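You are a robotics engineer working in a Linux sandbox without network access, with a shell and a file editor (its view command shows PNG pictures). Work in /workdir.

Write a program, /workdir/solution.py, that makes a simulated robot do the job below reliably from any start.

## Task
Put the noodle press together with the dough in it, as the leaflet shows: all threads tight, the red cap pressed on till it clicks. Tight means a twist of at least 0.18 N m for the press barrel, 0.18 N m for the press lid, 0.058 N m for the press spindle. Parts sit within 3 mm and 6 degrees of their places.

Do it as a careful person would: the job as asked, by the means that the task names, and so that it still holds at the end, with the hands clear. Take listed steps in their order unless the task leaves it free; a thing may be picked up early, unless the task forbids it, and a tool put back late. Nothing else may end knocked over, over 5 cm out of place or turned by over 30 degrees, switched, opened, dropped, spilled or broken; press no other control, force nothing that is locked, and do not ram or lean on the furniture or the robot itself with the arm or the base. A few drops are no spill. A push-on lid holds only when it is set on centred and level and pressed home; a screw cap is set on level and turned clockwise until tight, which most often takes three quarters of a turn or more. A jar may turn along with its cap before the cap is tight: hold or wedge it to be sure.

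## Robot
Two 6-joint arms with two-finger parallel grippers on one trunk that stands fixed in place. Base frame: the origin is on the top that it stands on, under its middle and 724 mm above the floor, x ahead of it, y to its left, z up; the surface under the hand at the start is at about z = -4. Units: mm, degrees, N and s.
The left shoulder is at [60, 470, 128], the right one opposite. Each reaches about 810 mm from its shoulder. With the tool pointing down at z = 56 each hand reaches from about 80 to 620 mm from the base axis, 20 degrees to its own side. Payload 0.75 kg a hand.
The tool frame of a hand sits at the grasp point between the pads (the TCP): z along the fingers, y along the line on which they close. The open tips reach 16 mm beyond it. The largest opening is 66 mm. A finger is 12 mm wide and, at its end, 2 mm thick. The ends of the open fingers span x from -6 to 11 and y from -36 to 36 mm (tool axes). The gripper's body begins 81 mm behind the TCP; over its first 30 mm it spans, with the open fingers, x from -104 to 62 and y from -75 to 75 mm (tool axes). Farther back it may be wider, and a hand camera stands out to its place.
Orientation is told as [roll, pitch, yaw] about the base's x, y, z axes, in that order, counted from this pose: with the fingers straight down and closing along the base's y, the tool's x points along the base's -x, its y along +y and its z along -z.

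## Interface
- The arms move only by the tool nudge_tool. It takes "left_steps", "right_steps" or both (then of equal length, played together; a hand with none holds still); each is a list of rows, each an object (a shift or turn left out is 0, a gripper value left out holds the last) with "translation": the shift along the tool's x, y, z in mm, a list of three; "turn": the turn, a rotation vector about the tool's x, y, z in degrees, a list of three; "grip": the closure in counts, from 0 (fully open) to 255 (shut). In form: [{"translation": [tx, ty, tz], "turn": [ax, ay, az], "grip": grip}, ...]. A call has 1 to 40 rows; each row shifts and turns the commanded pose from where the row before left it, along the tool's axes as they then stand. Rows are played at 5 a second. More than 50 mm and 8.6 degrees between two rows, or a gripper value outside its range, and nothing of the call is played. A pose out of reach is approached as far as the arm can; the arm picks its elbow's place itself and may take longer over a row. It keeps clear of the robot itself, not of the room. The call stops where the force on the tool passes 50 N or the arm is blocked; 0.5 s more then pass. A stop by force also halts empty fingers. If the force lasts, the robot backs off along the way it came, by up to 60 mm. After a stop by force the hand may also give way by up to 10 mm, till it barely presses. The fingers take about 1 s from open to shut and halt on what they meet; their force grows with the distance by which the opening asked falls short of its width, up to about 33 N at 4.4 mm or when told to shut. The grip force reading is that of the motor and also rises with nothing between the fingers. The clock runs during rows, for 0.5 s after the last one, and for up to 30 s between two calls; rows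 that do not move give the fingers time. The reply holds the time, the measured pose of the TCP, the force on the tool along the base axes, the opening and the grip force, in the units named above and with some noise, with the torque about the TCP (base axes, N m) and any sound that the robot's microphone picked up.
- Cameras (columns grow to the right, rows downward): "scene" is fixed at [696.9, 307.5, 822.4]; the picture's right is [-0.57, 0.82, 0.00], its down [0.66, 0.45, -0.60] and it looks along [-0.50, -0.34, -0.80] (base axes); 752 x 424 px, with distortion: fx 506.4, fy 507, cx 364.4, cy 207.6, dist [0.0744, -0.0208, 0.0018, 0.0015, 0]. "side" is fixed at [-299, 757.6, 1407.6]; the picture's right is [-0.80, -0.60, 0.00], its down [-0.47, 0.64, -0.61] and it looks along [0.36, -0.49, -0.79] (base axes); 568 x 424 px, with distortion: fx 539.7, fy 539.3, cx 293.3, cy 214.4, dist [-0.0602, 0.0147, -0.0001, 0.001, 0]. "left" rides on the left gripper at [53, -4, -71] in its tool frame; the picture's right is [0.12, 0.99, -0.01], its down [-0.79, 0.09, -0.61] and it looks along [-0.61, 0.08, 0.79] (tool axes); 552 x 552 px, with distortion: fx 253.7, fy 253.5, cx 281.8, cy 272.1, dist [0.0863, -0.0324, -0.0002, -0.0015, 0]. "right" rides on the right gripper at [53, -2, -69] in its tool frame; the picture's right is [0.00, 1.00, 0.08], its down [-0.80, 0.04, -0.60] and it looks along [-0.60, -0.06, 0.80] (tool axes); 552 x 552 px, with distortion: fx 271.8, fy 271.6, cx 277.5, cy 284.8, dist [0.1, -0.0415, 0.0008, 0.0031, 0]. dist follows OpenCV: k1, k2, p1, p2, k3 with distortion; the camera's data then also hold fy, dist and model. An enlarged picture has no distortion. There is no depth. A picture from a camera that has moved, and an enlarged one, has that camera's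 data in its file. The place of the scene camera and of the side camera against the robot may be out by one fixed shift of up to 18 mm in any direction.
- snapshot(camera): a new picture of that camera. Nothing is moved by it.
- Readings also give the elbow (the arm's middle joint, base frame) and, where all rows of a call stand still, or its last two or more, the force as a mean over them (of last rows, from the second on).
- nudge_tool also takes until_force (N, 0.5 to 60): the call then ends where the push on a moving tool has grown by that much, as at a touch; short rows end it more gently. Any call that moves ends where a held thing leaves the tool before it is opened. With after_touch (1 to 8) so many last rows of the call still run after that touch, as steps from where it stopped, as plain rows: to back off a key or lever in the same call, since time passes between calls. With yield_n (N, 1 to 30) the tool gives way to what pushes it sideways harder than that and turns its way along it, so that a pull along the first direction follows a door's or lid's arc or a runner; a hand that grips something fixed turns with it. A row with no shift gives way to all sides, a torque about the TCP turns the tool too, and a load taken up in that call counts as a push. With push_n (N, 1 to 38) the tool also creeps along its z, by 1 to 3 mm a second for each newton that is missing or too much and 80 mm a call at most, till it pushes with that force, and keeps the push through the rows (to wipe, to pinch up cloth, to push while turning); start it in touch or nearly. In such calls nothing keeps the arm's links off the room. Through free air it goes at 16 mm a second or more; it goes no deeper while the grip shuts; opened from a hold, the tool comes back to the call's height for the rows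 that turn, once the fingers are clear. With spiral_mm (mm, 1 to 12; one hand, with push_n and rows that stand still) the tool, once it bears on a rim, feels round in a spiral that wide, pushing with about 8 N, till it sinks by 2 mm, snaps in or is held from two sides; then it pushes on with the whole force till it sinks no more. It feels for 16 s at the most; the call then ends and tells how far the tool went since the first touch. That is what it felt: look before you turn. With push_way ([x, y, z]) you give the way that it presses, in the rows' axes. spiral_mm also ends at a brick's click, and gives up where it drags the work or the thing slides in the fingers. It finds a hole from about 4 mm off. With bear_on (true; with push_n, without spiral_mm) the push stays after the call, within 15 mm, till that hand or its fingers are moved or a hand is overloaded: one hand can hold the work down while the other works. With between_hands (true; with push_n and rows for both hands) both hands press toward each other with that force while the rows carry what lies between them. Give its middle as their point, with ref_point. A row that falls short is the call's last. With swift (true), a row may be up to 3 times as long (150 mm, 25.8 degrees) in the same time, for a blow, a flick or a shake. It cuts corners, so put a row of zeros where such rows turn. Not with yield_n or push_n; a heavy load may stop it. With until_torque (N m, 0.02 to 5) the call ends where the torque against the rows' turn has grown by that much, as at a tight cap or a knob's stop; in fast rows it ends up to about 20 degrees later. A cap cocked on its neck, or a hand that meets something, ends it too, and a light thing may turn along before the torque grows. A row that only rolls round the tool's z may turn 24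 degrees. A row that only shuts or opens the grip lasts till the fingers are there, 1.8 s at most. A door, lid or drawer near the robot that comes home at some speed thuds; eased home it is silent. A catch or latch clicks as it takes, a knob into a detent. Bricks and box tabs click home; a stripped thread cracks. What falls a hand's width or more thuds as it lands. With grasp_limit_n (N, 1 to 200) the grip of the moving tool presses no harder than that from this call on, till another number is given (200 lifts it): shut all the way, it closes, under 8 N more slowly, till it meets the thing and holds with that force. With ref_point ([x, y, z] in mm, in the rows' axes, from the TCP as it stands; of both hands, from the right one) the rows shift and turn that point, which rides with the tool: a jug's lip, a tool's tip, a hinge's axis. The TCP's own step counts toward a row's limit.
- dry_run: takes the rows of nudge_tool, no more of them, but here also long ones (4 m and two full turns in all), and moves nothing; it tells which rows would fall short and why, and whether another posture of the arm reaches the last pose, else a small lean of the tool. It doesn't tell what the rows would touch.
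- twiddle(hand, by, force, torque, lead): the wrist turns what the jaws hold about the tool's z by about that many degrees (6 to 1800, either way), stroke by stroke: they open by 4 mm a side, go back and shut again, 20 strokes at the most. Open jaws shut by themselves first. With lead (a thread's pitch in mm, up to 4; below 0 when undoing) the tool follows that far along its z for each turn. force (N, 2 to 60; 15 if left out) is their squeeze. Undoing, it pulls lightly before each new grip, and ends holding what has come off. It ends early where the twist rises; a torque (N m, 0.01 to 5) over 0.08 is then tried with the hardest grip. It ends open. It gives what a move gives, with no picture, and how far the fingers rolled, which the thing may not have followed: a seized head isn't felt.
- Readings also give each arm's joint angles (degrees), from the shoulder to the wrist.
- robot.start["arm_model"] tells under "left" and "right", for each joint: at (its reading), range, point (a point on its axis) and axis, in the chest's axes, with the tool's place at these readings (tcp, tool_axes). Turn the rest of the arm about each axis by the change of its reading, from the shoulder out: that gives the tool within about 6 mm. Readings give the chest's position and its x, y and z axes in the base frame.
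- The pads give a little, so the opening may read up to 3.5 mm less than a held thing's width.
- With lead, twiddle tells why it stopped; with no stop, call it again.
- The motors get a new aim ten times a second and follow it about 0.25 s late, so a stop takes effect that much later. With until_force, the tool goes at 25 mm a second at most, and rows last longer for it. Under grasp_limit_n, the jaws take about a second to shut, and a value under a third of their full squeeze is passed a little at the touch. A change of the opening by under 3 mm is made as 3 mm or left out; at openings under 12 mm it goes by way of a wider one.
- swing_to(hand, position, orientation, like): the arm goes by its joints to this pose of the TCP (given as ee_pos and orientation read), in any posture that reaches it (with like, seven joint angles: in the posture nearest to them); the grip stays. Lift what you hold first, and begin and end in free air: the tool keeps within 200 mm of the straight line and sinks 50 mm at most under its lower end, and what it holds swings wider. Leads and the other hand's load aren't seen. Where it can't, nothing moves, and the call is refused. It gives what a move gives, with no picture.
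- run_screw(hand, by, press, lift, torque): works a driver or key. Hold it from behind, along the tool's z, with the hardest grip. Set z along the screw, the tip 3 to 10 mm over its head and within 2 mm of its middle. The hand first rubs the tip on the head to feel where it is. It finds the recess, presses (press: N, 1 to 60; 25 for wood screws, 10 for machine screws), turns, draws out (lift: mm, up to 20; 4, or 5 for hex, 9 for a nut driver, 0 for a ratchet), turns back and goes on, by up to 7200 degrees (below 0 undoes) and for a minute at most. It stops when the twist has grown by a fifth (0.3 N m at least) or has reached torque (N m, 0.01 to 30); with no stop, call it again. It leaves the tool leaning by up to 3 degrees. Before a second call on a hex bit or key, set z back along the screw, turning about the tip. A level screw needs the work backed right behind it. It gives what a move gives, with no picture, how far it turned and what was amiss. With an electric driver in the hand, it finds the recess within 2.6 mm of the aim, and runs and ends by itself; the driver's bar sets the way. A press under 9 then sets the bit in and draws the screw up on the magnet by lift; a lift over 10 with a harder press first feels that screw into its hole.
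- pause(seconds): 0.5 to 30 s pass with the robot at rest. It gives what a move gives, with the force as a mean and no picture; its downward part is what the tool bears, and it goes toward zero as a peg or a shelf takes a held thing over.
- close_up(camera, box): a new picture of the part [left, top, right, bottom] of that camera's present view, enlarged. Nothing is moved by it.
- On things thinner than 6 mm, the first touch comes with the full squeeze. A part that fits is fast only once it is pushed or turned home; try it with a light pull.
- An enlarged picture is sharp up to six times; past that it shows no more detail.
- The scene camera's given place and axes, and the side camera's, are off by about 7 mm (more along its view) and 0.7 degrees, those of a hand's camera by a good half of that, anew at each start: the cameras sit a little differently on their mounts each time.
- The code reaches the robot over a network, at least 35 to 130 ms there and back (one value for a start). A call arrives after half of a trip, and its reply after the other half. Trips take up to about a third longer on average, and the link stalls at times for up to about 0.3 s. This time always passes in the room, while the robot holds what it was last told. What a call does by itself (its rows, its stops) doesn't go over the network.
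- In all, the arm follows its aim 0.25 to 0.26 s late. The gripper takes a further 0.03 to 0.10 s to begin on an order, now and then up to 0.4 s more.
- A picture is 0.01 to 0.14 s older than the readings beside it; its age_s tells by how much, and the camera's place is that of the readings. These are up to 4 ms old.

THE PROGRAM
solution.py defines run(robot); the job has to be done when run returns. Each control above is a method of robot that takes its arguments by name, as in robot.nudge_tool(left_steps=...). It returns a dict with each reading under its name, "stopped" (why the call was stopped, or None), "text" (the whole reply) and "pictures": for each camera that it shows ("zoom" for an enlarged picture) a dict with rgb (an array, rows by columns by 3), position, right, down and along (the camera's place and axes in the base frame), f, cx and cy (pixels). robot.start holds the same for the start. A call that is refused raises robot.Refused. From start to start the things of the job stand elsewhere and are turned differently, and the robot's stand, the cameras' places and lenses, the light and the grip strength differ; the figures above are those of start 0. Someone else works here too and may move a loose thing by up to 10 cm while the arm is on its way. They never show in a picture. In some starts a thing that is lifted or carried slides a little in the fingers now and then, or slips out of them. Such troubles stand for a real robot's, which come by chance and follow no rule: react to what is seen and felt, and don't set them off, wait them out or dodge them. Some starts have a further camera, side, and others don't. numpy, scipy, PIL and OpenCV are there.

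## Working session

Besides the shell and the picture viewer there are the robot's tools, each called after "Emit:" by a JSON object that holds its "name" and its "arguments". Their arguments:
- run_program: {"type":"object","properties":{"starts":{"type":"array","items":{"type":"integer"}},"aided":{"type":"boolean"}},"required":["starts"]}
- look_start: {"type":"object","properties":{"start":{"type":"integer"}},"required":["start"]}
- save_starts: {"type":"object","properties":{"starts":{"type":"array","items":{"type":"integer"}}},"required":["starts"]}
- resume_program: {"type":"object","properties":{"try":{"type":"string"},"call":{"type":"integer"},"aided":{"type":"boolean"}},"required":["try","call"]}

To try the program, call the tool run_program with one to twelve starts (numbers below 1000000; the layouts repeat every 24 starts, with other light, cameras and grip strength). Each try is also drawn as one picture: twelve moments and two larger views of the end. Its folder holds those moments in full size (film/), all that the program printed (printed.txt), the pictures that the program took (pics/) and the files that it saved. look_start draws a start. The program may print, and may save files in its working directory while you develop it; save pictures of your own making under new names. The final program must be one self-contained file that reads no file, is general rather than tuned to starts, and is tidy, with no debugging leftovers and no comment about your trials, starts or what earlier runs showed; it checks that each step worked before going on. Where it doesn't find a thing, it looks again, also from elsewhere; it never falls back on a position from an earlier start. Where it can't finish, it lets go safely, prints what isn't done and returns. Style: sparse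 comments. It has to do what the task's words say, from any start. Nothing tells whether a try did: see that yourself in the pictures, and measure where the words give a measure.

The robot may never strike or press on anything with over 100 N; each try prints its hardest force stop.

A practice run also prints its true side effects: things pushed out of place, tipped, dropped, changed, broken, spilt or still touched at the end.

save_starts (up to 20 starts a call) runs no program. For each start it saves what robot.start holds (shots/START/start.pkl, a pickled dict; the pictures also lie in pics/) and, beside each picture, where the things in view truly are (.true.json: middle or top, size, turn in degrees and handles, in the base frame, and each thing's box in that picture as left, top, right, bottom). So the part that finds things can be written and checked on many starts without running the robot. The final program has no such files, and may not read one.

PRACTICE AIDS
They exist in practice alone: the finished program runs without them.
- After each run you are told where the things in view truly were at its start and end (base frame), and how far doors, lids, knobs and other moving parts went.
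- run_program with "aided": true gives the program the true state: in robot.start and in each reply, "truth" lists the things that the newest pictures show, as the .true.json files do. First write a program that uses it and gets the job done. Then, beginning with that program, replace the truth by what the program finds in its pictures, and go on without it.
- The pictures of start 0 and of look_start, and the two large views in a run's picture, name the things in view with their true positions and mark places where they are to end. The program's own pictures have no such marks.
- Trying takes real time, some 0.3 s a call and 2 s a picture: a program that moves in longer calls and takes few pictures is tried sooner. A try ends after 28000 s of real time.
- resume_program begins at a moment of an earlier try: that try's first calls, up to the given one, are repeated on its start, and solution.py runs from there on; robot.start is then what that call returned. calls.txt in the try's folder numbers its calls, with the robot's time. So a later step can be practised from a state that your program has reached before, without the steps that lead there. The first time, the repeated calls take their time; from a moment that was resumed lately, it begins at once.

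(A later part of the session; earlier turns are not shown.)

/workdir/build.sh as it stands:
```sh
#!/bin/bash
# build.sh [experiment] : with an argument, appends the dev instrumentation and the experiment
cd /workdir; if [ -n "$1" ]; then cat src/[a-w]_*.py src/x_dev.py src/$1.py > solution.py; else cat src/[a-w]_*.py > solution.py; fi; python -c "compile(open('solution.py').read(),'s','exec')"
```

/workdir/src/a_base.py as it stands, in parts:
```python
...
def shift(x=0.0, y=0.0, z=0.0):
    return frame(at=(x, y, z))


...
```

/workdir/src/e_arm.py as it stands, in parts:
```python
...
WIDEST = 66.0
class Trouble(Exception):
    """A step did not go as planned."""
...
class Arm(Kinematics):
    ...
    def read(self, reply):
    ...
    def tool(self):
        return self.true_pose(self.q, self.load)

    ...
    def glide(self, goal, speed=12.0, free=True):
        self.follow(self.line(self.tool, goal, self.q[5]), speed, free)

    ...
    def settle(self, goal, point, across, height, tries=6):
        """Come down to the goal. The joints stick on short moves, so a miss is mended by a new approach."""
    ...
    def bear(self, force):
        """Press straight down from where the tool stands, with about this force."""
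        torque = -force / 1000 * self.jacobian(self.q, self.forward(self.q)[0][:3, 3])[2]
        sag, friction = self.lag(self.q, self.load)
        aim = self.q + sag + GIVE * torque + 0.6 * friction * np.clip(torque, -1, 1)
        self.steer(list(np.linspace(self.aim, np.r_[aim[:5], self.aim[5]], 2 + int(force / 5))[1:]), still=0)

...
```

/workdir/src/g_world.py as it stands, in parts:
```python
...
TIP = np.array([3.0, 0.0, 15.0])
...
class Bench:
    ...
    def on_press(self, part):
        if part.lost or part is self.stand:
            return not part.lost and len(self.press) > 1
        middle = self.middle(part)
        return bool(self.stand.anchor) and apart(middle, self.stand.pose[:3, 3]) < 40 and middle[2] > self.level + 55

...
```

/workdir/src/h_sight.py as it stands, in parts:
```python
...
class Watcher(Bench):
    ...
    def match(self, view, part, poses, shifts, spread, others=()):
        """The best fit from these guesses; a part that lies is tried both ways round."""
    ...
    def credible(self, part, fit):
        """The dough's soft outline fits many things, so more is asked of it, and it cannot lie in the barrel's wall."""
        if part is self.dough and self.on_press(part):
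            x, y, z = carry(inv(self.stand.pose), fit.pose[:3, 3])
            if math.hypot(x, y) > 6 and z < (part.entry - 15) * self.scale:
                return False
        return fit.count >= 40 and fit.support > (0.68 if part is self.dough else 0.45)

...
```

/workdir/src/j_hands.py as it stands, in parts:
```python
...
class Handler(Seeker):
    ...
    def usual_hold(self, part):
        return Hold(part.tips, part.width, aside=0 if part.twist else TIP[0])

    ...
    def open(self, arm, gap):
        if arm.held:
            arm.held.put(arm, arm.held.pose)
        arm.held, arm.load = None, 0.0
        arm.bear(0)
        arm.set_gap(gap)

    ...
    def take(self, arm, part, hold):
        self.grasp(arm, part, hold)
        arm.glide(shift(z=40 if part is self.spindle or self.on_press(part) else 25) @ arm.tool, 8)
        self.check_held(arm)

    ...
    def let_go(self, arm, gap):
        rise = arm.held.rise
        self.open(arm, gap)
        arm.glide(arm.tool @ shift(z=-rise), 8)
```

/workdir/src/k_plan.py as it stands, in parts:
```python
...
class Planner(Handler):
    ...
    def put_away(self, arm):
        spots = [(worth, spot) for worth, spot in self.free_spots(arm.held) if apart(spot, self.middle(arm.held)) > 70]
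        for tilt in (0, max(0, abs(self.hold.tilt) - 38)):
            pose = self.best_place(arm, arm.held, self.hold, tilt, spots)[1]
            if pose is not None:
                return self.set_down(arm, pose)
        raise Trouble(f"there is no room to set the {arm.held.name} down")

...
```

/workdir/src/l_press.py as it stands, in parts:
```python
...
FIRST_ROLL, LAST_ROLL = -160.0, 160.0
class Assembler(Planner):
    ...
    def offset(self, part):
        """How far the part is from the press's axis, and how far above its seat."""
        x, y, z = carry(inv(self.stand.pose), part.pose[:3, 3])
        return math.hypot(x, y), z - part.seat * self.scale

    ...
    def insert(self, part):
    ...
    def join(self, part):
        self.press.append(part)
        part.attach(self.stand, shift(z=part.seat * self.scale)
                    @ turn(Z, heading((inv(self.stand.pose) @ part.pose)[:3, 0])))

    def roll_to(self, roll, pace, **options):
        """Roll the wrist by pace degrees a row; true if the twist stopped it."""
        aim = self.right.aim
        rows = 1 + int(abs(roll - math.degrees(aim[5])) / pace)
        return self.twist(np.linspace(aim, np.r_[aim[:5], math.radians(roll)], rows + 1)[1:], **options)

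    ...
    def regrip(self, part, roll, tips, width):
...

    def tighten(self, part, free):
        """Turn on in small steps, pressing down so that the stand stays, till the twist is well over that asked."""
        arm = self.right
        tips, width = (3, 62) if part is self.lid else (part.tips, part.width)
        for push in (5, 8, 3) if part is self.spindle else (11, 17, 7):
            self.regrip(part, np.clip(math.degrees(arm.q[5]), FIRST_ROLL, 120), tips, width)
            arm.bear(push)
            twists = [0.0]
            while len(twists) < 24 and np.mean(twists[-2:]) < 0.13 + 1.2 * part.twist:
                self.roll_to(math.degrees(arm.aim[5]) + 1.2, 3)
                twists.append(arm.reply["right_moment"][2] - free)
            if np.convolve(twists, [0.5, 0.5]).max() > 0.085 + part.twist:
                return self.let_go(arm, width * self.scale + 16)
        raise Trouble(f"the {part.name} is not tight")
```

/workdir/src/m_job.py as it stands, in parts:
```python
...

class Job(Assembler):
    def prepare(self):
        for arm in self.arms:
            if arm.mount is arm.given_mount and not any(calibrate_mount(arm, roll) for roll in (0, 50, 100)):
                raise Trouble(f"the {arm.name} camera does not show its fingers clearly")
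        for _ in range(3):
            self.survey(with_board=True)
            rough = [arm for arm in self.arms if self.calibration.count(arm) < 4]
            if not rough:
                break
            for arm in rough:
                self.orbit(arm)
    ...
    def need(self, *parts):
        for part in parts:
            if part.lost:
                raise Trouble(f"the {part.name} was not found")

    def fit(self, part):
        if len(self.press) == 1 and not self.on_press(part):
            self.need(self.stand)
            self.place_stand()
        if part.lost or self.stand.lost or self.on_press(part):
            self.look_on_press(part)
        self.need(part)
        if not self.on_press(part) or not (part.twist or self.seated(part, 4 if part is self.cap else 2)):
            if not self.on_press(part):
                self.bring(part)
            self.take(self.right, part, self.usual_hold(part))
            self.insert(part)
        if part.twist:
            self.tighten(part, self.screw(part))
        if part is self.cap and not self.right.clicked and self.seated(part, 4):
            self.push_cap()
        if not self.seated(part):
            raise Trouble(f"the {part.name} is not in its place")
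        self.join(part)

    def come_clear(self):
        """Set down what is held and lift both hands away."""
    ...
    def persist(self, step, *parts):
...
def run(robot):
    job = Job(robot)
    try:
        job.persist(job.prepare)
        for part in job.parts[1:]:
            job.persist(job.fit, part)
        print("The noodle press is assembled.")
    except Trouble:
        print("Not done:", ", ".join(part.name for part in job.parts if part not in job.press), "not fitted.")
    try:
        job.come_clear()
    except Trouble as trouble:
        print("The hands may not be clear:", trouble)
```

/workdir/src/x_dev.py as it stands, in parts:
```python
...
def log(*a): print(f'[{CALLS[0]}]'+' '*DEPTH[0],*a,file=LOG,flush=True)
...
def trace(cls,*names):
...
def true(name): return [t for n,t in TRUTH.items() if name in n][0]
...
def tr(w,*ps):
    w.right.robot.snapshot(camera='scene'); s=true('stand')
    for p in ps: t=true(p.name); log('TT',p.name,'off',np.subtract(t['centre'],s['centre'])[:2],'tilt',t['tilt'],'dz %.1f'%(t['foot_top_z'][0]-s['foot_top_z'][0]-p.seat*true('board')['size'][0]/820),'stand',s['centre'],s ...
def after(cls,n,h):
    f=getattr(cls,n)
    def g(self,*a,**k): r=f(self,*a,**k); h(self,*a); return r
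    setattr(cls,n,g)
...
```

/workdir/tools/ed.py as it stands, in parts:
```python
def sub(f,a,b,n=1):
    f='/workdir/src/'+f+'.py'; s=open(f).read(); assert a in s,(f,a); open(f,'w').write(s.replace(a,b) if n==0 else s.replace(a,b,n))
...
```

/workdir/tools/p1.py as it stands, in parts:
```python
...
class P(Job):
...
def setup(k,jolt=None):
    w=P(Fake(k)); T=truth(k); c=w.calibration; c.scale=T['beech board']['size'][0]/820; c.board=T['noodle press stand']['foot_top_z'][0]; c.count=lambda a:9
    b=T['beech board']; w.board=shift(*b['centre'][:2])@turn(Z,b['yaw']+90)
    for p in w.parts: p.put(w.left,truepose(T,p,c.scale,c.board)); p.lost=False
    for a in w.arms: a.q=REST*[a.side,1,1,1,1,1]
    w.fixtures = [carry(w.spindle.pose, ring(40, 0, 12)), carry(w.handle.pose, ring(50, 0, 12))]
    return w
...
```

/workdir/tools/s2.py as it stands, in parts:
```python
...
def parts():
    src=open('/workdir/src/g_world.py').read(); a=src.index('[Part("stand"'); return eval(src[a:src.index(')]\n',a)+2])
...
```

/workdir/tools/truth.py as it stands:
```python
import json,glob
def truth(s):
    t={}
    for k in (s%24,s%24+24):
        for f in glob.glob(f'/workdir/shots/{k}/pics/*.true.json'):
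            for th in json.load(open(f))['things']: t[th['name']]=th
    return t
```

View /workdir/runs/033_start126/film.png

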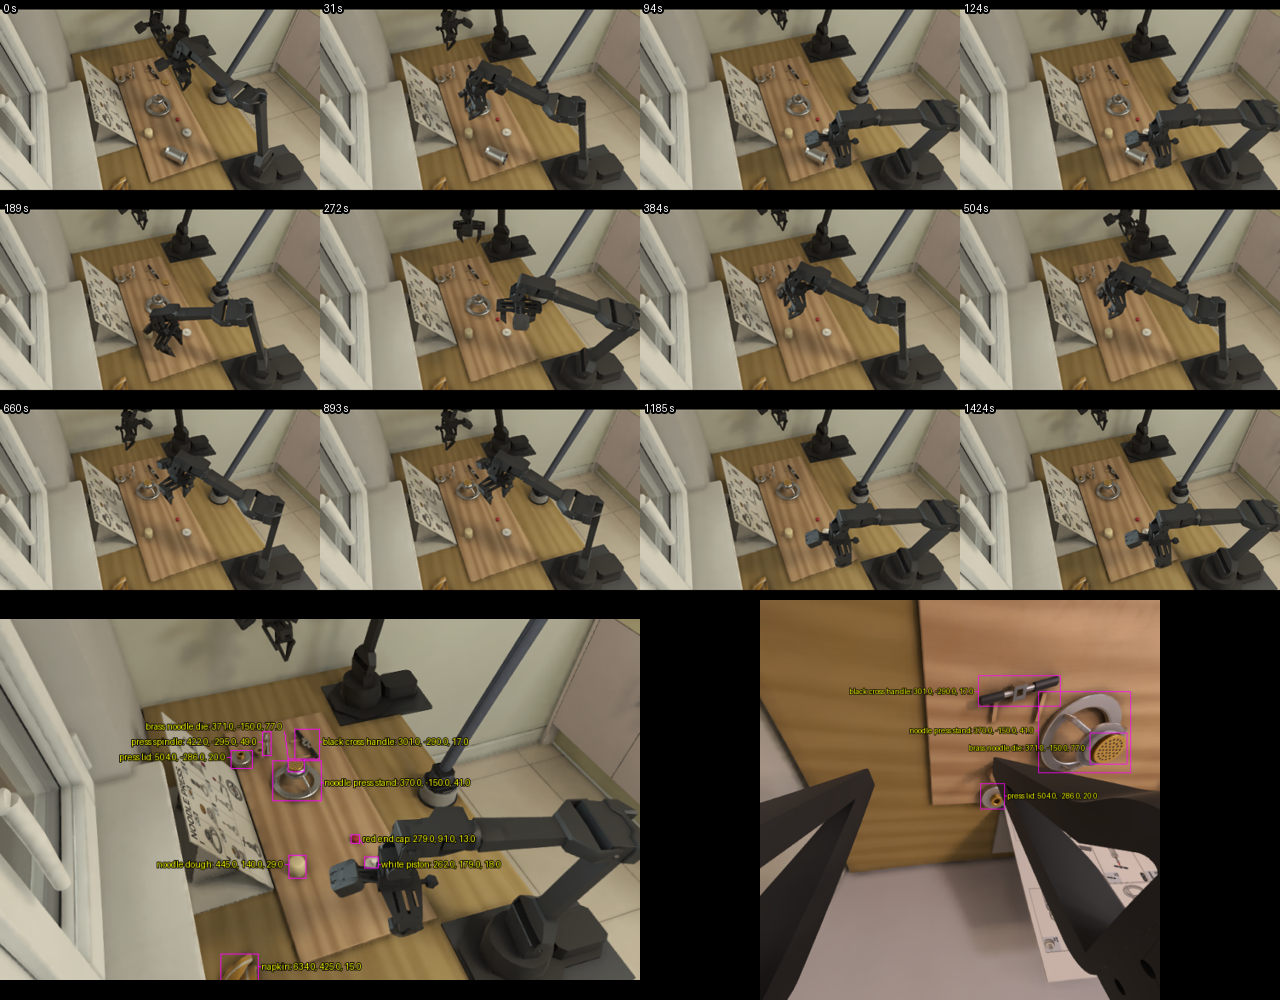

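```bash
cd /workdir; ls runs/033_start126 runs/033_start126/pics | head -70 | tr '\n' ' '; sed -n 60,100p runs/033_start126/calls.txt | cut -c1-160
```

```text
runs/033_start126: calls.txt film film.png pics printed.txt solution.py  runs/033_start126/pics: 000_left.json 000_left.png 000_right.json 000_right.png 000_scene.json 000_scene.png 000_side.json 000_side.png 003_zoom.json 003_zoom.png 006_zoom.json 006_zoom.png 009_zoom.json 009_zoom.png 012_zoom.json 012_zoom.png 014_zoom.json 014_zoom.png 015_zoom.json 015_zoom.png 018_zoom.json 018_zoom.png 019_zoom.json 019_zoom.png 021_zoom.json 021_zoom.png 022_zoom.json 022_zoom.png 025_zoom.json 025_zoom.png 026_zoom.json 026_zoom.png 030_zoom.json 030_zoom.png 033_zoom.json 033_zoom.png 035_zoom.json 035_zoom.png 038_zoom.json 038_zoom.png 041_zoom.json 041_zoom.png 043_zoom.json 043_zoom.png 047_zoom.json 047_zoom.png 050_zoom.json 050_zoom.png 052_zoom.json 052_zoom.png 055_zoom.json 055_zoom.png 058_zoom.json 058_zoom.png 060_zoom.json 060_zoom.png 064_zoom.json 064_zoom.png 065_zoom.json 065_zoom.png 068_zoom.json 60 142.8 s close_up
61 142.9 s close_up
62 178.9 s nudge_tool
63 180.1 s nudge_tool
64 185.6 s nudge_tool
65 185.7 s close_up
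66 186.6 s close_up
67 188.2 s nudge_tool
68 189.4 s nudge_tool
69 192.0 s nudge_tool
70 194.6 s nudge_tool
71 195.4 s nudge_tool
72 196.7 s nudge_tool
73 199.1 s nudge_tool
74 200.7 s nudge_tool
75 203.3 s nudge_tool
76 203.5 s close_up
77 203.6 s close_up
78 210.0 s nudge_tool
79 210.2 s close_up
80 210.3 s close_up
81 212.9 s nudge_tool
82 213.0 s close_up
83 213.2 s close_up
84 219.6 s nudge_tool
85 219.7 s close_up
86 219.8 s close_up
87 254.2 s nudge_tool
88 254.4 s close_up
89 254.5 s close_up
90 258.9 s nudge_tool
91 259.1 s close_up
92 259.2 s close_up
93 271.5 s nudge_tool
94 271.6 s close_up
95 271.7 s close_up
96 275.2 s nudge_tool
97 275.3 s close_up
98 275.4 s close_up
99 280.7 s nudge_tool
100 280.8 s close_up
```

```bash
cd /workdir && cat tools/mont.py | head -20; sed -n 1,68p runs/033_start126/calls.txt | tr '\n' ';' | sed 's/ s nudge_tool/n/g; s/ s close_up/C/g'; echo; ls runs/033_start126/pics/*.png | sed -n 26,46p | xargs -n1 basename | tr '\n' ' '; ls runs/033_start126/film
```

```text
import sys, cv2, numpy as np
def mont(ims, cols, out, scale=1.0, labels=None):
    ims=[cv2.imread(i) if isinstance(i,str) else i for i in ims]
    if scale!=1: ims=[cv2.resize(i,None,fx=scale,fy=scale,interpolation=cv2.INTER_AREA if scale<1 else cv2.INTER_CUBIC) for i in ims]
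    h=max(i.shape[0] for i in ims); w=max(i.shape[1] for i in ims)
    rows=(len(ims)+cols-1)//cols
    M=np.zeros((rows*h,cols*w,3),np.uint8)
    for k,i in enumerate(ims):
        r,c=divmod(k,cols); M[r*h:r*h+i.shape[0],c*w:c*w+i.shape[1]]=i
        if labels: cv2.putText(M,str(labels[k]),(c*w+4,r*h+16),0,0.5,(0,255,255),1)
    cv2.imwrite(out,M)
if __name__=='__main__':
    out,cols,scale=sys.argv[1],int(sys.argv[2]),float(sys.argv[3])
    fs=sys.argv[4:]
    mont(fs,cols,out,scale,['/'.join(f.split('/')[-3:]) for f in fs])
1 2.4n;2 4.2n;3 4.3C;4 6.2n;5 6.3C;6 8.9n;7 10.8n;8 10.8C;9 12.7n;10 12.8C;11 15.5n;12 15.6C;13 15.7C;14 22.1n;15 22.2C;16 22.4C;17 24.6n;18 24.7C;19 24.8C;20 31.3n;21 31.4C;22 31.5C;23 67.7n;24 70.6n;25 70.7C;26 74.0n;27 74.1C;28 77.3n;29 77.4C;30 80.7n;31 80.8C;32 86.3n;33 86.4C;34 91.2n;35 91.3C;36 94.3n;37 97.8n;38 97.9C;39 101.1n;40 101.2C;41 104.5n;42 104.6C;43 107.9n;44 108.0C;45 113.9n;46 114.0C;47 118.8n;48 118.9C;49 123.7n;50 126.4n;51 126.5C;52 126.6C;53 133.1n;54 133.2C;55 133.3C;56 136.0n;57 136.1C;58 136.2C;59 142.7n;60 142.8C;61 142.9C;62 178.9n;63 180.1n;64 185.6n;65 185.7C;66 186.6C;67 188.2n;68 189.4n;
055_zoom.png 058_zoom.png 060_zoom.png 064_zoom.png 065_zoom.png 068_zoom.png 069_zoom.png 071_zoom.png 072_zoom.png 075_zoom.png 076_zoom.png 081_zoom.png 082_zoom.png 094_zoom.png 095_zoom.png 097_zoom.png 098_zoom.png 101_zoom.png 102_zoom.png 104_zoom.png 105_zoom.png 00_0s.png
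01_31s.png
02_94s.png
03_124s.png
04_189s.png
05_272s.png
06_384s.png
07_504s.png
08_660s.png
09_893s.png
10_1185s.png
11_1424s.png
```

```bash
cd /workdir && P=runs/033_start126/pics; python tools/mont.py /tmp/m.png 4 0.4 $P/064_zoom.png $P/065_zoom.png $P/068_zoom.png $P/069_zoom.png $P/081_zoom.png $P/082_zoom.png $P/094_zoom.png $P/095_zoom.png; python -c "
import cv2; print(cv2.imread('/tmp/m.png').shape)"
```

```text
(442, 884, 3)
```

View /tmp/m.png

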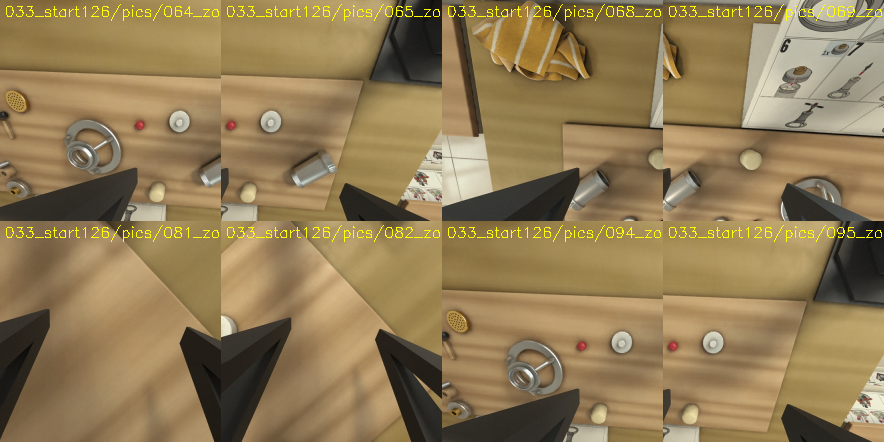

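View /workdir/runs/033_start126/film/04_189s.png

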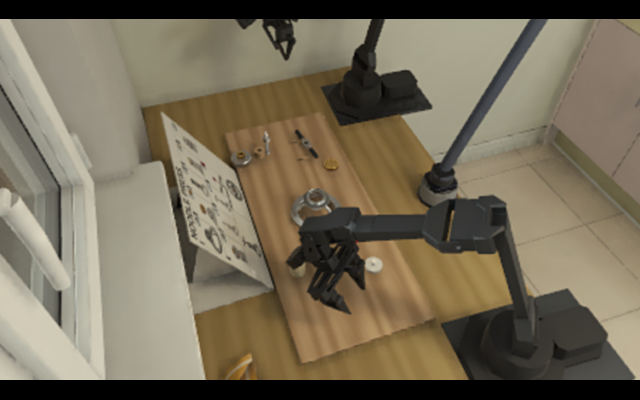

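```bash
cd /workdir && cat tools/lg.sh; cat src/x_dev.py | cut -c1-220
```

```text
#!/bin/bash
# lg.sh RUN_START from to [grep -v pattern]
awk -F'[][]' -v a=$2 -v b=$3 '$2>=a && $2<=b' /workdir/runs/${1/_/_start}/log.txt | grep -v "${4:-XXXX}" | sed 's/ (the readings.*//; s/; the commanded.*//; s/\] \+/] /; s/  */ /g' | uniq | cut -c1-${W:-150}

# ---- dev instrumentation
import pickle,time,os,functools,traceback
np.set_printoptions(precision=2,suppress=True,linewidth=200)
LOG=open('log.txt','w'); FITS=open('fits.pkl','wb'); DEPTH=[0]; CALLS=[0]; NP=[0]; W=[None]; TRUTH={}; T0=time.time()
def log(*a): print(f'[{CALLS[0]}]'+' '*DEPTH[0],*a,file=LOG,flush=True)
def show(x):
    if isinstance(x,(Part,Arm)): return x.name
    if isinstance(x,np.ndarray) and x.shape==(4,4): return f'<{x[:3,3].round(1)} z{(x[:2,2]*57.3).round(1)} h{heading(x[:3,0]):.0f}>'
    if isinstance(x,(float,np.floating)): return f'{x:.2f}'
    if isinstance(x,(tuple,list)): return '('+','.join(show(y) for y in x[:6])+')'
    return str(x)[:70]
def trace(cls,*names):
    for n in names:
        if not hasattr(cls,n): continue
        def mk(f,n):
            def g(self,*a,**k):
                log(n,*map(show,a)); DEPTH[0]+=1
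                try: r=f(self,*a,**k)
                except Trouble as e: log('!!',e); raise
                finally: DEPTH[0]-=1
                if r is not None: log(' ->',n,show(r))
                return r
            return g
        setattr(cls,n,mk(getattr(cls,n),n))
class Spy:
    def __init__(self,r): self.r=r; self.start=r.start; self.Refused=r.Refused; self.see(r.start)
    def see(self,x):
        for t in x.get('truth') or []:
            o=TRUTH.get(t['name']); TRUTH[t['name']]=t
            if o and t['name']!='napkin' and (length(np.subtract(o['centre'],t['centre']))>1.5 or abs(wrapped(o['yaw']-t['yaw']))>2 or abs(o['tilt']-t['tilt'])>1): log('TRUE',t['name'].split()[-1],t['centre'],t['yaw'],t[
    def __getattr__(self,n):
        def f(**k):
            x=getattr(self.r,n)(**k); CALLS[0]+=1; self.see(x)
            extra=[l for l in x['text'].split('\n') if l and not l.startswith(('left_','right_','t:','chest','hardest','stops so','left joints','right joints'))] if n not in('close_up','snapshot') else []
            if extra: log('##',n,' | '.join(extra))
            return x
        return f
def true(name): return [t for n,t in TRUTH.items() if name in n][0]
def overlay(view,bodies,others,tag):
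    im=np.ascontiguousarray(((view.rgb[:,:,::-1]/255.)**.8*255).astype(np.uint8))
    for b in bodies:
        for u in outline(view,b,[o for o in [*bodies,*others] if o is not b],9)[1]: cv2.circle(im,tuple(np.rint(u*16).astype(int).tolist()),15,(0,255,0),-1,cv2.LINE_AA,4)
    im=im[::-1,::-1].copy(); cv2.putText(im,f'{CALLS[0]} {tag}',(4,540),0,.7,(0,255,255),2); NP[0]+=1
    cv2.imwrite(f'o{CALLS[0]:04d}.jpg',im,[1,85])
_fr=fit_rigid
def fit_rigid(views,bodies,centre,spread,others=()):
    f=_fr(views,bodies,centre,spread,others)
    v=views[-1]; nm=lambda b:([k for k,x in globals().items() if x is b.solids] or ['?'])[0]
    pickle.dump(dict(call=CALLS[0],jpg=cv2.imencode('.jpg',v.rgb[:,:,::-1],[1,97])[1],free=cv2.imencode('.png',v.free)[1],f=v.f,c=v.centre,pose=v.pose,support=f.support,centre=centre,spread=spread,
        first=[(nm(b),b.pose,b.scale) for b in bodies],bodies=[(nm(b),b.pose,b.scale) for b in f.bodies],others=[(nm(b),b.pose,b.scale) for b in others]),FITS); FITS.flush()
    log(f'fit s={f.support:.2f} n={f.count}',f.x*np.repeat([1,57.3],3),show(f.bodies[-1].pose)); overlay(views[-1],f.bodies,others,f'{f.support:.2f}')
    return f
_settle=Arm.settle
def settle(self,goal,point,*a,**k):
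    n=CALLS[0]; r=_settle(self,goal,point,*a,**k); log('settle',r,CALLS[0]-n,self.miss(goal,point)*np.repeat([1,57.3],3)); return r
Arm.settle=settle
def state(a): r=a.reply; return f"{show(a.tool)} F{r.get(a.name+'_mean force',r[a.name+'_contact_force'])} M{r[a.name+'_moment']} gap {a.gap} {r[a.name+'_gripper_force']}N"
_glide=Arm.glide
def glide(self,goal,*a,**k):
    _glide(self,goal,*a,**k); log('glide miss',self.miss(goal,TIP)[:3],state(self))
Arm.glide=glide
_sg=Arm.set_gap
def set_gap(self,*a,**k): _sg(self,*a,**k); log('gap',show(a),state(self))
Arm.set_gap=set_gap
_mh=Watcher.measure_held
def mh(self,arm,*a):
    r=_mh(self,arm,*a); log('held',r,arm.held and show(inv(arm.tool)@arm.held.pose)); return r
Watcher.measure_held=mh
def save(w,tag):
    d=dict(w={k:v for k,v in vars(w).items() if isinstance(v,(np.ndarray,float,int)) or k=='fixtures'},press=[p.name for p in w.press],
      arms=[{k:(v.name if isinstance(v,Part) else v) for k,v in vars(a).items() if k not in('robot','reply')} for a in w.arms],
      parts=[({k:v for k,v in vars(p).items() if k in('moves','lost','fallen','misses')},p.anchor and (p.anchor[0].name,*p.anchor[1:])) for p in w.parts],bases=[p.base and p.base[1] for p in w.parts],
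      cal=([(s[0].name,*s[1:]) for s in w.calibration.sightings],w.calibration.scale,w.calibration.board),start={k:v for k,v in START[0].items() if k!='pictures'})
    pickle.dump(d,open(f'state_{tag}.pkl','wb')); log('SAVED',tag,'call',CALLS[0],'real',round(time.time()-T0))
START=[None]
def load(cls,robot,path):
    d=pickle.load(open(path,'rb')); robot.start=START[0]=dict(d['start'],pictures={a['name']:a['lens'] for a in d['arms']}); w=cls(robot)
    vars(w).update(d['w']); w.press=[getattr(w,n) for n in d['press']]
    for a,v in zip(w.arms,d['arms']): vars(a).update(v); a.held=a.held and getattr(w,a.held)
    for p,(v,an) in zip(w.parts,d['parts']): vars(p).update(v); p.anchor=an and (getattr(w,an[0]),*an[1:])
    for p,b in zip(w.parts,d.get('bases',[])): p.base=None if b is None else (w.stand,b)
    c=w.calibration; c.sightings=[(getattr(w,s[0]),*s[1:]) for s in d['cal'][0]]; c.scale,c.board=d['cal'][1:]
    return w
trace(Job,'take','slide_stand','push_cap','set_down','let_go','locate','locate_press','offer','regrip','screw','tighten','seated','survey','orbit','fit','move','come_clear','insert','press_home','look_on_press','place_st
def rep(w,k):
    a=w.right; log(k,'q5 %.1f lag %.2f z %.1f'%(np.degrees(a.q[5]),np.degrees(a.aim[5]-a.q[5]),a.tool[2,3]),a.reply['right_contact_force'],a.reply['right_moment'][2],a.reply['t'],round(time.time()-T0))
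def tr(w,*ps):
    w.right.robot.snapshot(camera='scene'); s=true('stand')
    for p in ps: t=true(p.name); log('TT',p.name,'off',np.subtract(t['centre'],s['centre'])[:2],'tilt',t['tilt'],'dz %.1f'%(t['foot_top_z'][0]-s['foot_top_z'][0]-p.seat*true('board')['size'][0]/820),'stand',s['centre'],s
def after(cls,n,h):
    f=getattr(cls,n)
    def g(self,*a,**k): r=f(self,*a,**k); h(self,*a); return r
    setattr(cls,n,g)
after(Job,'twist',lambda w,*a:rep(w,'twist'))
after(Job,'join',lambda w,p:(tr(w,p),save(w,p.name)))
after(Job,'prepare',lambda w:(log('scale %.3f %.3f level %.1f'%(w.scale,true('board')['size'][0]/820,w.level),true('stand')['foot_top_z'],show(w.board)),save(w,'ready')))
def seat(self,part,*a):
    miss = self.middle(part) - self.middle(part, self.stand.pose @ shift(z=part.seat * self.scale)); ray = unit(self.middle(part) - self.right.camera[:3, 3])
    log('SEAT', part.name, miss, 'across %.2f along %.2f tilt %.1f' % (length(np.cross(miss, ray)), miss @ ray, tilt_of(part.pose)))
after(Job,'seated',seat)
after(Job,'choose_site',lambda w:log('site',w.site))
_find=Seeker.find
def find(w,p,shots):
    global fit_rigid
    keep,fit_rigid=fit_rigid,_fr; F=[]; f0=w.finds; w.finds=lambda *a:[F.append(x) or x for x in f0(*a)]
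    try: _find(w,p,shots)
    finally: fit_rigid=keep; del w.finds
    t=true(p.name); e=lambda x:apart(w.middle(p,x[1]),t['centre'])
    log('find',p.name,'LOST' if p.lost else (w.middle(p)-t['centre']).round(),'' if p.lost else 'tilt %.0f/%s'%(tilt_of(p.pose),t['tilt']),'marks %.2f %.2f'%tuple(max([x[0] for x in F if (e(x)<40)==k] or [0]) for k in(1,
Seeker.find=find
_run=run
def run(robot):
    START[0]=robot.start
    try: _run(Spy(robot))
    except Exception: log(traceback.format_exc()); print(traceback.format_exc()[-400:])
    print('calls',CALLS[0],'real',round(time.time()-T0))
```

```bash
cd /workdir && cat > tools/bm.py <<'E'
import glob,re,sys
for d in sorted(glob.glob('/workdir/runs/0[23]*/log.txt')):
    run=int(d.split('/')[3][:3])
    if run<25 or run in(26,31): continue
    L=open(d).read().split('\n'); ev=[]; took=None
    for i,l in enumerate(L):
        if 'TRUE barrel' in l: ev.append(re.sub(' +',' ',l))
        if re.search(r'take \w+ barrel',l) and took is None: took=l[:6]; ev.append(took+'take')
        if re.search(r'gap \(0,200\)',l): break
    if len(ev)>1: print(d.split('/')[3],' | '.join(ev)[:420])
E
python tools/bm.py; grep -h "not where" runs/0{27,28,29,30,32}*/log.txt | sed 's/^\[\([0-9]*\)\] *!! //' | sort | uniq -c
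```

```text
025_start67 [61]  take | [70] TRUE barrel [451.0, 302.0, 31.0] -62.0 93 
025_start68 [73]  take | [80] TRUE barrel [295.0, 299.0, 33.0] -88.0 93 
025_start69 [61]  take | [69] TRUE barrel [431.0, 233.0, 34.0] 102.0 93 
025_start71 [81]  take | [88] TRUE barrel [512.0, 218.0, 28.0] 103.0 90 
025_start73 [61]  take | [75] TRUE barrel [401.0, 197.0, 31.0] 64.0 93 
025_start74 [61]  take | [64] TRUE barrel [388.0, 338.0, 40.0] -112.0 93 
027_start75 [67]  take | [77] TRUE barrel [352.0, 349.0, 38.0] 70.0 93 
027_start76 [61]  take | [68] TRUE barrel [338.0, 305.0, 33.0] 129.0 93 
027_start77 [73]  take | [82] TRUE barrel [378.0, 143.0, 32.0] 1.0 93 
027_start78 [61]  take | [68] TRUE barrel [357.0, 290.0, 33.0] -42.0 93 
027_start81 [61]  take | [68] TRUE barrel [331.0, 238.0, 38.0] 58.0 93 
027_start82 [73]  take | [82] TRUE barrel [425.0, 353.0, 34.0] 162.0 93 
028_start84 [65]  take | [76] TRUE barrel [446.0, 264.0, 36.0] -77.0 93 
028_start85 [73]  take | [80] TRUE barrel [423.0, 231.0, 30.0] 110.0 93 
028_start86 [61]  take | [68] TRUE barrel [389.0, 252.0, 32.0] 15.0 93 
028_start88 [61]  take | [68] TRUE barrel [286.0, 373.0, 38.0] -163.0 93 
028_start89 [67]  take | [74] TRUE barrel [305.0, 344.0, 36.0] 10.0 90 
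028_start90 [61]  take | [68] TRUE barrel [297.0, 141.0, 39.0] 49.0 93 
028_start91 [67]  take | [76] TRUE barrel [451.0, 301.0, 31.0] -71.0 93 
029_start100 [61]  take | [68] TRUE barrel [338.0, 304.0, 33.0] 127.0 93 
029_start104 [61]  take | [68] TRUE barrel [285.0, 322.0, 33.0] -29.0 93 
029_start106 [79]  take | [82] TRUE barrel [487.0, 299.0, 32.0] -160.0 89 
029_start93 [61]  take | [69] TRUE barrel [430.0, 233.0, 34.0] 125.0 93 
029_start95 [63]  take | [73] TRUE barrel [512.0, 216.0, 28.0] 102.0 90 
029_start98 [61]  take | [70] TRUE barrel [451.0, 264.0, 40.0] -94.0 93 
030_start107 [61]  take | [68] TRUE barrel [459.0, 333.0, 31.0] 45.0 93 
030_start108 [61]  take | [70] TRUE barrel [445.0, 263.0, 36.0] -95.0 93 
030_start110 [67]  take | [76] TRUE barrel [390.0, 251.0, 32.0] -13.0 93 
030_start111 [61]  take | [68] TRUE barrel [424.0, 321.0, 38.0] -43.0 93 
030_start112 [61]  take | [64] TRUE barrel [218.0, 361.0, 39.0] 114.0 93  | [103] TRUE barrel [221.0, 355.0, 38.0] 114.0 92 
030_start113 [67]  take | [74] TRUE barrel [304.0, 344.0, 36.0] 67.0 90 
030_start114 [61]  take | [70] TRUE barrel [297.0, 141.0, 39.0] 44.0 93 
032_start115 [79]  take | [88] TRUE barrel [451.0, 301.0, 31.0] -58.0 93 
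032_start117 [61]  take | [69] TRUE barrel [431.0, 234.0, 34.0] 106.0 93 
032_start118 [67]  take | [70] TRUE barrel [362.0, 290.0, 34.0] -54.0 93 
032_start119 [85]  take | [92] TRUE barrel [512.0, 216.0, 28.0] 103.0 90 
032_start120 [61]  take | [68] TRUE barrel [318.0, 236.0, 34.0] -118.0 93 
032_start122 [61]  take | [72] TRUE barrel [451.0, 264.0, 40.0] -83.0 93 
     19 the barrel is not where it was
      9 the cap is not where it was
      5 the die is not where it was
      8 the dough is not where it was
      9 the piston is not where it was
      5 the spindle is not where it was
```

```bash
cd /workdir && cat > tools/bm2.py <<'E'
import glob,re,sys,numpy as np
sys.path.insert(0,'/workdir/tools')
from truth import truth
for d in sorted(glob.glob('/workdir/runs/0[23]*/log.txt')):
    run=int(d.split('/')[3][:3]); st=int(d.split('/')[3].split('start')[1])
    if run<25 or run in(26,31): continue
    L=open(d).read().split('\n')
    T=truth(st%24); 
    pos={}
    for i,l in enumerate(L):
        m=re.match(r'\[(\d+)\] *TRUE (\w+) (\[.*\]) (\S+) (\S+)',l)
        if m: pos.setdefault(m[2],[]).append((int(m[1]),eval(m[3]),float(m[4]),m[5]))
        m=re.match(r'\[(\d+)\] *!! the (\w+) is not where',l)
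        if m and l!=last.strip() and (m[1],m[2])!=prev:
            prev=(m[1],m[2])
            t=[x for k,x in T.items() if m[2] in k][0] if isinstance(T,dict) else [x for x in T if m[2] in x['name']][0]
            print(d.split('/')[3],m[1],m[2],'layout',t['centre'][:2],pos.get(m[2],[])[-2:])
        if i==0: last='';prev=None
E
python tools/bm2.py | sed 's/\.0//g' | cut -c1-150
```

```text
025_start67 85 dough layout [362, -83] [(83, [325, -156, 22], -27, '90')]
025_start74 66 barrel layout [452, 265] [(64, [388, 338, 40], -112, '93')]
027_start76 490 spindle layout [395, -258] [(436, [248, -92, 195], 176, '0'), (445, [249, -105, 195], 50, '0')]
027_start76 517 spindle layout [395, -258] [(436, [248, -92, 195], 176, '0'), (445, [249, -105, 195], 50, '0')]
027_start77 623 cap layout [212, 135] []
027_start80 741 cap layout [214, -75] [(591, [363, -126, 243], -158, '2'), (594, [363, -126, 243], -157, '0')]
027_start80 776 cap layout [214, -75] [(591, [363, -126, 243], -158, '2'), (594, [363, -126, 243], -157, '0')]
027_start82 295 dough layout [419, 208] [(294, [424, 154, 30], 1, '0'), (295, [425, 136, 30], 2, '0')]
028_start84 280 dough layout [337, -124] [(278, [375, -331, 28], -144, '91'), (279, [375, -331, 27], -139, '90')]
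028_start88 245 dough layout [438, -47] [(243, [466, 11, 35], 36, '0')]
029_start106 84 barrel layout [424, 352] [(82, [487, 299, 32], -160, '89')]
029_start97 277 piston layout [240, 238] [(275, [226, 178, 16], 155, '0')]
029_start97 439 piston layout [240, 238] [(311, [244, 59, 25], 127, '88'), (313, [249, 55, 25], 131, '90')]
029_start98 99 die layout [214, 89] [(97, [274, 48, 16], -25, '0')]
030_start112 66 barrel layout [286, 374] [(64, [218, 361, 39], 114, '93')]
032_start118 73 barrel layout [414, 325] [(70, [362, 290, 34], -54, '93')]
032_start119 107 barrel layout [513, 216] [(97, [254, -9, 52], 139, '1'), (98, [254, -10, 47], 139, '0')]
032_start119 191 die layout [266, 83] [(189, [416, -22, 7], 71, '0'), (190, [431, -30, 7], 72, '0')]
032_start121 348 piston layout [240, 238] [(347, [211, 161, 16], 158, '0'), (348, [210, 159, 16], 158, '0')]
032_start122 149 barrel layout [452, 265] [(77, [442, 261, 60], 61, '1'), (78, [442, 261, 58], 61, '1')]
```

```bash
cd /workdir && cat > /tmp/e.py <<'E'
import sys; sys.path.insert(0,'/workdir/tools')
from ed import *
sub('l_press.py','''    def tighten(self, part, free):''','''    def unscrew(self, part):
        """Turn the part back till it is seen to have risen, and some strokes more."""
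        arm, rises = self.right, []
        while len(rises) < 12:
            self.regrip(part, LAST_ROLL, part.tips, part.width)
            rises.append(self.offset(part)[1])
            if rises[-1] < rises[0] + 1:
                arm.bear(17)
                self.roll_to(LAST_ROLL - 30, 3)
            arm.bear(0)
            self.roll_to(FIRST_ROLL, 15)
            if sum(rise > 4.5 for rise in rises) > 3:
                return self.let_go(arm, WIDEST)
        raise Trouble(f"the {part.name} does not come off")

    def tighten(self, part, free):''')
sub('j_hands.py','''        arm.glide(shift(z=40 if part is self.spindle or self.on_press(part) else 25) @ arm.tool, 8)
''','''        lift = 40 + 40 * (part is self.barrel) if part is self.spindle or self.on_press(part) else 25
        arm.glide(shift(z=lift) @ arm.tool, 8)
''')
sub('h_sight.py','''        if part is self.dough and self.on_press(part):
''','''        if part is self.dough and self.on_press(part) and self.barrel in self.press:
''')
sub('m_job.py','''class Job(Assembler):
''','''class Job(Assembler):
    refills = 0

''')
sub('m_job.py','''    def fit(self, part):''','''    def take_dough_out(self):
        """The fingers cannot reach the dough inside the barrel, so the barrel comes off first."""
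        for part in filter(self.on_press, (self.barrel, self.dough)):
            if part.twist:
                self.unscrew(part)
            self.take(self.right, part, self.usual_hold(part))
            self.put_away(self.right)

    def fit(self, part):''')
sub('m_job.py','''        self.need(part)
        if not self.on_press(part) or''','''        self.need(part)
        if part is self.barrel and self.on_press(self.dough):
            self.take_dough_out()
        if not self.on_press(part) or''')
sub('m_job.py','''        self.join(part)
''','''        if part is self.dough and self.offset(part)[0] > 2.7 and self.refills < 4:
            print("Setback: the dough landed against the barrel's wall")
            self.refills += 1
            return self.press.remove(self.barrel)
        self.join(part)
''')
sub('m_job.py','''        for part in job.parts[1:]:
            job.persist(job.fit, part)
''','''        while job.press != job.parts:
            job.persist(job.fit, job.parts[len(job.press)])
''')
E
cat tools/ed.py; python /tmp/e.py; cat tools/p.sh; cat tools/p1.py
```

```text
def sub(f,a,b,n=1):
    f='/workdir/src/'+f+'.py'; s=open(f).read(); assert a in s,(f,a); open(f,'w').write(s.replace(a,b) if n==0 else s.replace(a,b,n))
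def between(f,a,b,new):
    f='/workdir/src/'+f+'.py'; s=open(f).read(); i=s.index(a); j=s.index(b,i+1) if b else len(s); open(f,'w').write(s[:i]+new+s[j:])
cd /workdir/tools; export OMP_NUM_THREADS=1; (python $1 $(seq 0 11) >/tmp/a 2>&1 & python $1 $(seq 12 23) >/tmp/b 2>&1; wait; cat /tmp/a /tmp/b)
"""planner on a fake robot"""
from s3 import *
from truth import truth
class Fake:
    def __init__(s,k): s.start=pickle.load(open(f'/workdir/shots/{k}/start.pkl','rb'))
def follow(a,path,speed=0,free=True):
    for q in path:
        if not within_limits(q,-1): OUT.append(f'LIMIT{np.degrees(q).round()}'); break
    m=np.degrees(min(q[2] for q in path)); ELB[a.held.name[:3] if a.held else '-']=round(min(ELB.get(a.held.name[:3] if a.held else '-',99),m))
    a.q=a.aim=np.array(path[-1])
Arm.follow=follow; Arm.bear=lambda a,f:None
def set_gap(a,g,f=0): a.gap=g or CUR[0]-1.5
Arm.set_gap=set_gap
CUR=[0,0]; ELB={}; OUT=[]
class P(Job):
    def locate(s,a,p,r=0): p.fallen=False; return True
    def measure_held(s,a): return True
    def locate_press(s,*a): return True
    def grasp(s,a,p,h): CUR[0]=h.width*s.scale; OUT.append(f'{a.name[0].upper()}:{p.name[:4]}'+(f'/{h.tilt:.0f}'+f'h{h.height}'*(p is s.barrel) if h.tilt else '')+(f'!{s.grasps(a,p,h)[0]:.0f}' if s.grasps(a,p,h)[0]<8 else '')); super().grasp(a,p,h)
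    def set_down(s,a,spot,*k): OUT[-1]+='>(%.0f,%.0f)'%tuple(spot[:2,3])+('t%.0f'%tilt_of(spot))*(tilt_of(spot)>1); super().set_down(a,spot,*k)
    def first_stroke(s): s.let_go(s.right,66)
    def screw(s,p): pass
    def tighten(s,*a): pass
    def press_home(s,m): s.right.clicked=True
    def slide_stand(s): super().slide_stand(); OUT[-1]+='>>(%.0f,%.0f)'%tuple(s.stand.pose[:2,3])
    def seated(s,p,k=0): return True
def setup(k,jolt=None):
    w=P(Fake(k)); T=truth(k); c=w.calibration; c.scale=T['beech board']['size'][0]/820; c.board=T['noodle press stand']['foot_top_z'][0]; c.count=lambda a:9
    b=T['beech board']; w.board=shift(*b['centre'][:2])@turn(Z,b['yaw']+90)
    for p in w.parts: p.put(w.left,truepose(T,p,c.scale,c.board)); p.lost=False
    for a in w.arms: a.q=REST*[a.side,1,1,1,1,1]
    w.fixtures = [carry(w.spindle.pose, ring(40, 0, 12)), carry(w.handle.pose, ring(50, 0, 12))]
    return w
if __name__=='__main__':
  for k in map(int,sys.argv[1:]):
    w=setup(k); OUT.clear(); ELB.clear(); t=time.time()
    try:
        for p in w.parts[1:]: w.fit(p)
        w.come_clear()
    except Trouble as e: OUT.append('!!! '+str(e))
    print(k,*[o for o in OUT if len(o)>6],'d%.0f'%apart(w.site,w.right.shoulder),*[f'{n}{e}' for n,e in ELB.items() if e<44 or n=='sta'],round(time.time()-t),flush=True)Traceback (most recent call last):
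  File "/tmp/e.py", line 3, in <module>
    sub('l_press.py','''    def tighten(self, part, free):''','''    def unscrew(self, part):
    ~~~^^^^^^^^^^^^^^^^^^^^^^^^^^^^^^^^^^^^^^^^^^^^^^^^^^^^^^^^^^^^^^^^^^^^^^^^^^^^^^^^^^^^^^
            """Turn the part back till it is seen to have risen, and some strokes more."""
            ^^^^^^^^^^^^^^^^^^^^^^^^^^^^^^^^^^^^^^^^^^^^^^^^^^^^^^^^^^^^^^^^^^^^^^^^^^^^^^
    ...<12 lines>...
    
    
        def tighten(self, part, free):''')
        ^^^^^^^^^^^^^^^^^^^^^^^^^^^^^^^^^^
  File "/workdir/tools/ed.py", line 2, in sub
    f='/workdir/src/'+f+'.py'; s=open(f).read(); assert a in s,(f,a); open(f,'w').write(s.replace(a,b) if n==0 else s.replace(a,b,n))
                                 ~~~~^^^
FileNotFoundError: [Errno 2] No such file or directory: '/workdir/src/l_press.py.py'
```

```bash
cd /workdir && sed -i "s/sub('\([a-z_]*\)\.py'/sub('\1'/" /tmp/e.py && python /tmp/e.py && ./build.sh && head -12 tools/s3.py && cat > tools/p9.py <<'E'
from p1 import *
import p1
def unscrew(s,p): pass
P.unscrew=unscrew
_off=P.offset
P.offset=lambda s,p:(3.3,0) if p is s.dough and not s.right.held and s.refills<2 else _off(s,p)
import builtins; pr=print
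for k in map(int,sys.argv[1:]):
    w=setup(k); OUT.clear(); ELB.clear(); t=time.time()
    builtins.print=lambda *a,**k:OUT.append('|REDO|..')
    try:
        while w.press!=w.parts: w.fit(w.parts[len(w.press)])
        w.come_clear()
    except Trouble as e: OUT.append('!!! '+str(e))
    o=' '.join(o for o in OUT if len(o)>7)
    pr(k,o[o.index('|'):][:170],'FAIL'*('!!!' in o),round(time.time()-t),flush=True)
E
bash tools/p.sh p9.py
```

```text
from s2 import *
import time,sys,os
def bench(cls,scale=.955,level=7.):
    w=cls.__new__(cls); w.parts=parts()
    for p in w.parts: setattr(w,p.name,p)
    w.calibration=Calibration([]); w.calibration.scale=scale; w.calibration.board=level; w.board=shift(318,-28); w.press=[w.stand]; return w
if __name__=='__main__':
  R=[]
  for s in map(int,sys.argv[2:]):
    V,scale,level,T=survey(s,False); w=bench(Seeker); V=[v for k,v in enumerate(V) if (k%3==0)!=bool(os.environ.get('TILES'))]; t=time.time(); M=[w.tint_map(v) for v in V]
    for n in TINTS:
        p=getattr(w,n); m=w.middle(p,truepose(T,p,scale,level))
0 |REDO|.. R:barr>(428,-137) R:doug>(423,-357) |REDO|.. R:barr>(428,-137) R:doug>(423,-357) L:pist>(253,72) L:lid>(264,53)  15
1 |REDO|.. R:barr>(261,-120) R:doug>(259,-210) |REDO|.. R:barr>(261,-120) R:doug>(259,-210) L:pist>(236,49)  6
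2 |REDO|.. R:barr>(427,-77) R:doug>(467,-367) |REDO|.. R:barr>(427,-77) R:doug>(467,-367) L:pist>(257,53) L:cap>(217,63)  15
3 |REDO|.. R:barr>(410,-199) R:doug>(387,-30) |REDO|.. R:barr>(410,-199) R:doug>(387,-30) L:pist>(346,10)  10
4 |REDO|.. R:barr>(406,-46) R:doug>(430,-358) |REDO|.. R:barr>(406,-46) R:doug>(430,-358) L:pist>(241,63)  28
5 |REDO|.. R:barr>(379,-329) R:doug>(374,-179) |REDO|.. R:barr>(379,-329) R:doug>(374,-179) L:pist>(263,65) R:cap/-20>(368,-338)  20
6 |REDO|.. R:barr>(262,-43) R:doug>(247,-134) |REDO|.. R:barr>(262,-43) R:doug>(247,-134) L:pist>(252,-33) L:cap>(241,-24)  11
7 |REDO|.. R:barr>(388,-62) R:doug>(221,-205) |REDO|.. R:barr>(388,-62) R:doug>(221,-205) L:pist>(226,65)  15
8 |REDO|.. R:barr>(275,-2) R:doug>(214,-165) |REDO|.. R:barr>(275,-2) R:doug>(214,-165) L:pist>(205,15)  9
9 |REDO|.. R:barr>(247,10) R:doug>(385,-382) |REDO|.. R:barr>(247,10) R:doug>(385,-382) L:pist>(238,-1)  10
10 |REDO|.. R:barr>(394,-130) R:doug>(300,-324) |REDO|.. R:barr>(394,-130) R:doug>(300,-324) L:pist>(208,84)  11
11 |REDO|.. R:barr>(409,-59) R:doug>(395,-339) |REDO|.. R:barr>(409,-59) R:doug>(395,-339) L:pist>(368,17) L:cap/20>(421,-40)  32
12 |REDO|.. R:barr>(336,-167) R:doug>(227,-200) |REDO|.. R:barr>(336,-167) R:doug>(227,-200) L:pist>(329,33)  22
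13 |REDO|.. R:barr>(408,-71) R:doug>(397,-342) |REDO|.. R:barr>(408,-71) R:doug>(397,-342) L:pist>(294,45)  15
14 |REDO|.. R:barr>(234,-36) R:doug>(222,-116) |REDO|.. R:barr>(234,-36) R:doug>(232,-116) L:pist>(234,-26)  7
15 |REDO|.. R:barr>(218,-148) R:doug>(281,21) |REDO|.. R:barr>(218,-148) R:doug>(281,21) L:pist>(281,21)  10
16 |REDO|.. R:barr>(405,-138) R:doug>(373,-342) |REDO|.. R:barr>(405,-138) R:doug>(373,-342)  14
17 |REDO|.. R:barr>(298,-29) R:doug>(220,-180) |REDO|.. R:barr>(298,-29) R:doug>(220,-180) L:lid>(237,0)  8
18 |REDO|.. R:barr>(383,-144) R:doug>(485,-313) |REDO|.. R:barr>(383,-144) R:doug>(485,-313) L:pist>(227,58)  29
19 |REDO|.. R:barr>(270,-59) R:doug>(257,-190) |REDO|.. R:barr>(270,-59) R:doug>(257,-190) L:pist>(269,-39)  8
20 |REDO|.. R:barr>(356,-100) R:doug>(329,-2) |REDO|.. R:barr>(356,-100) R:doug>(329,-2) L:pist>(330,-12) L:cap>(369,1)  13
21 |REDO|.. R:barr>(389,-50) R:doug>(390,-363) |REDO|.. R:barr>(389,-50) R:doug>(390,-363) L:pist>(347,25)  17
22 |REDO|.. R:barr>(424,-367) R:doug>(527,-384) |REDO|.. R:barr>(424,-367) R:doug>(527,-384)  37
23 |REDO|.. R:barr>(314,-71) R:doug>(266,20) |REDO|.. R:barr>(314,-71) R:doug>(266,20) L:pist>(265,-40)  10
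```

```bash
cd /workdir && cat > src/x16.py <<'E'
_letgo=Job.let_go
def let_go(w,a,g):
    p=a.held
    if p is w.dough and w.on_press(p) and w.refills==0:
        a.glide(shift(z=9)@a.tool,6); goal=shift(z=-9)@a.tool@shift(3.6,0,0); a.settle(goal,TIP,.6,2)
    _letgo(w,a,g)
Job.let_go=let_go
trace(Job,'unscrew','take_dough_out','put_away')
after(Job,'seated',lambda w,p,*a:p is w.dough and tr(w,p))
after(Job,'unscrew',lambda w,p:tr(w,p,w.dough))
after(Job,'put_away',lambda w,a:tr(w,w.die,w.dough))
after(Job,'regrip',lambda w,p,roll,*a:roll==LAST_ROLL and (log('RISE',w.offset(p)),tr(w,p)))
WATCH=[0]
_travel=Job.travel
def travel(w,a,goal):
    WATCH[0]+=bool(w.fixtures)
    try: _travel(w,a,goal)
    finally: WATCH[0]*=2
Job.travel=travel
_steer=Arm.steer
def steer(a,aims,still=1,**o):
    if WATCH[0]!=1: return _steer(a,aims,still,**o)
    for k in range(0,len(aims),3):
        _steer(a,aims[k:k+3],0); a.robot.snapshot(camera='scene'); log('WATCH',a.tool[:3,3],true('barrel')['centre'])
Arm.steer=steer
E
./build.sh x16
```

```text
(no output)
```

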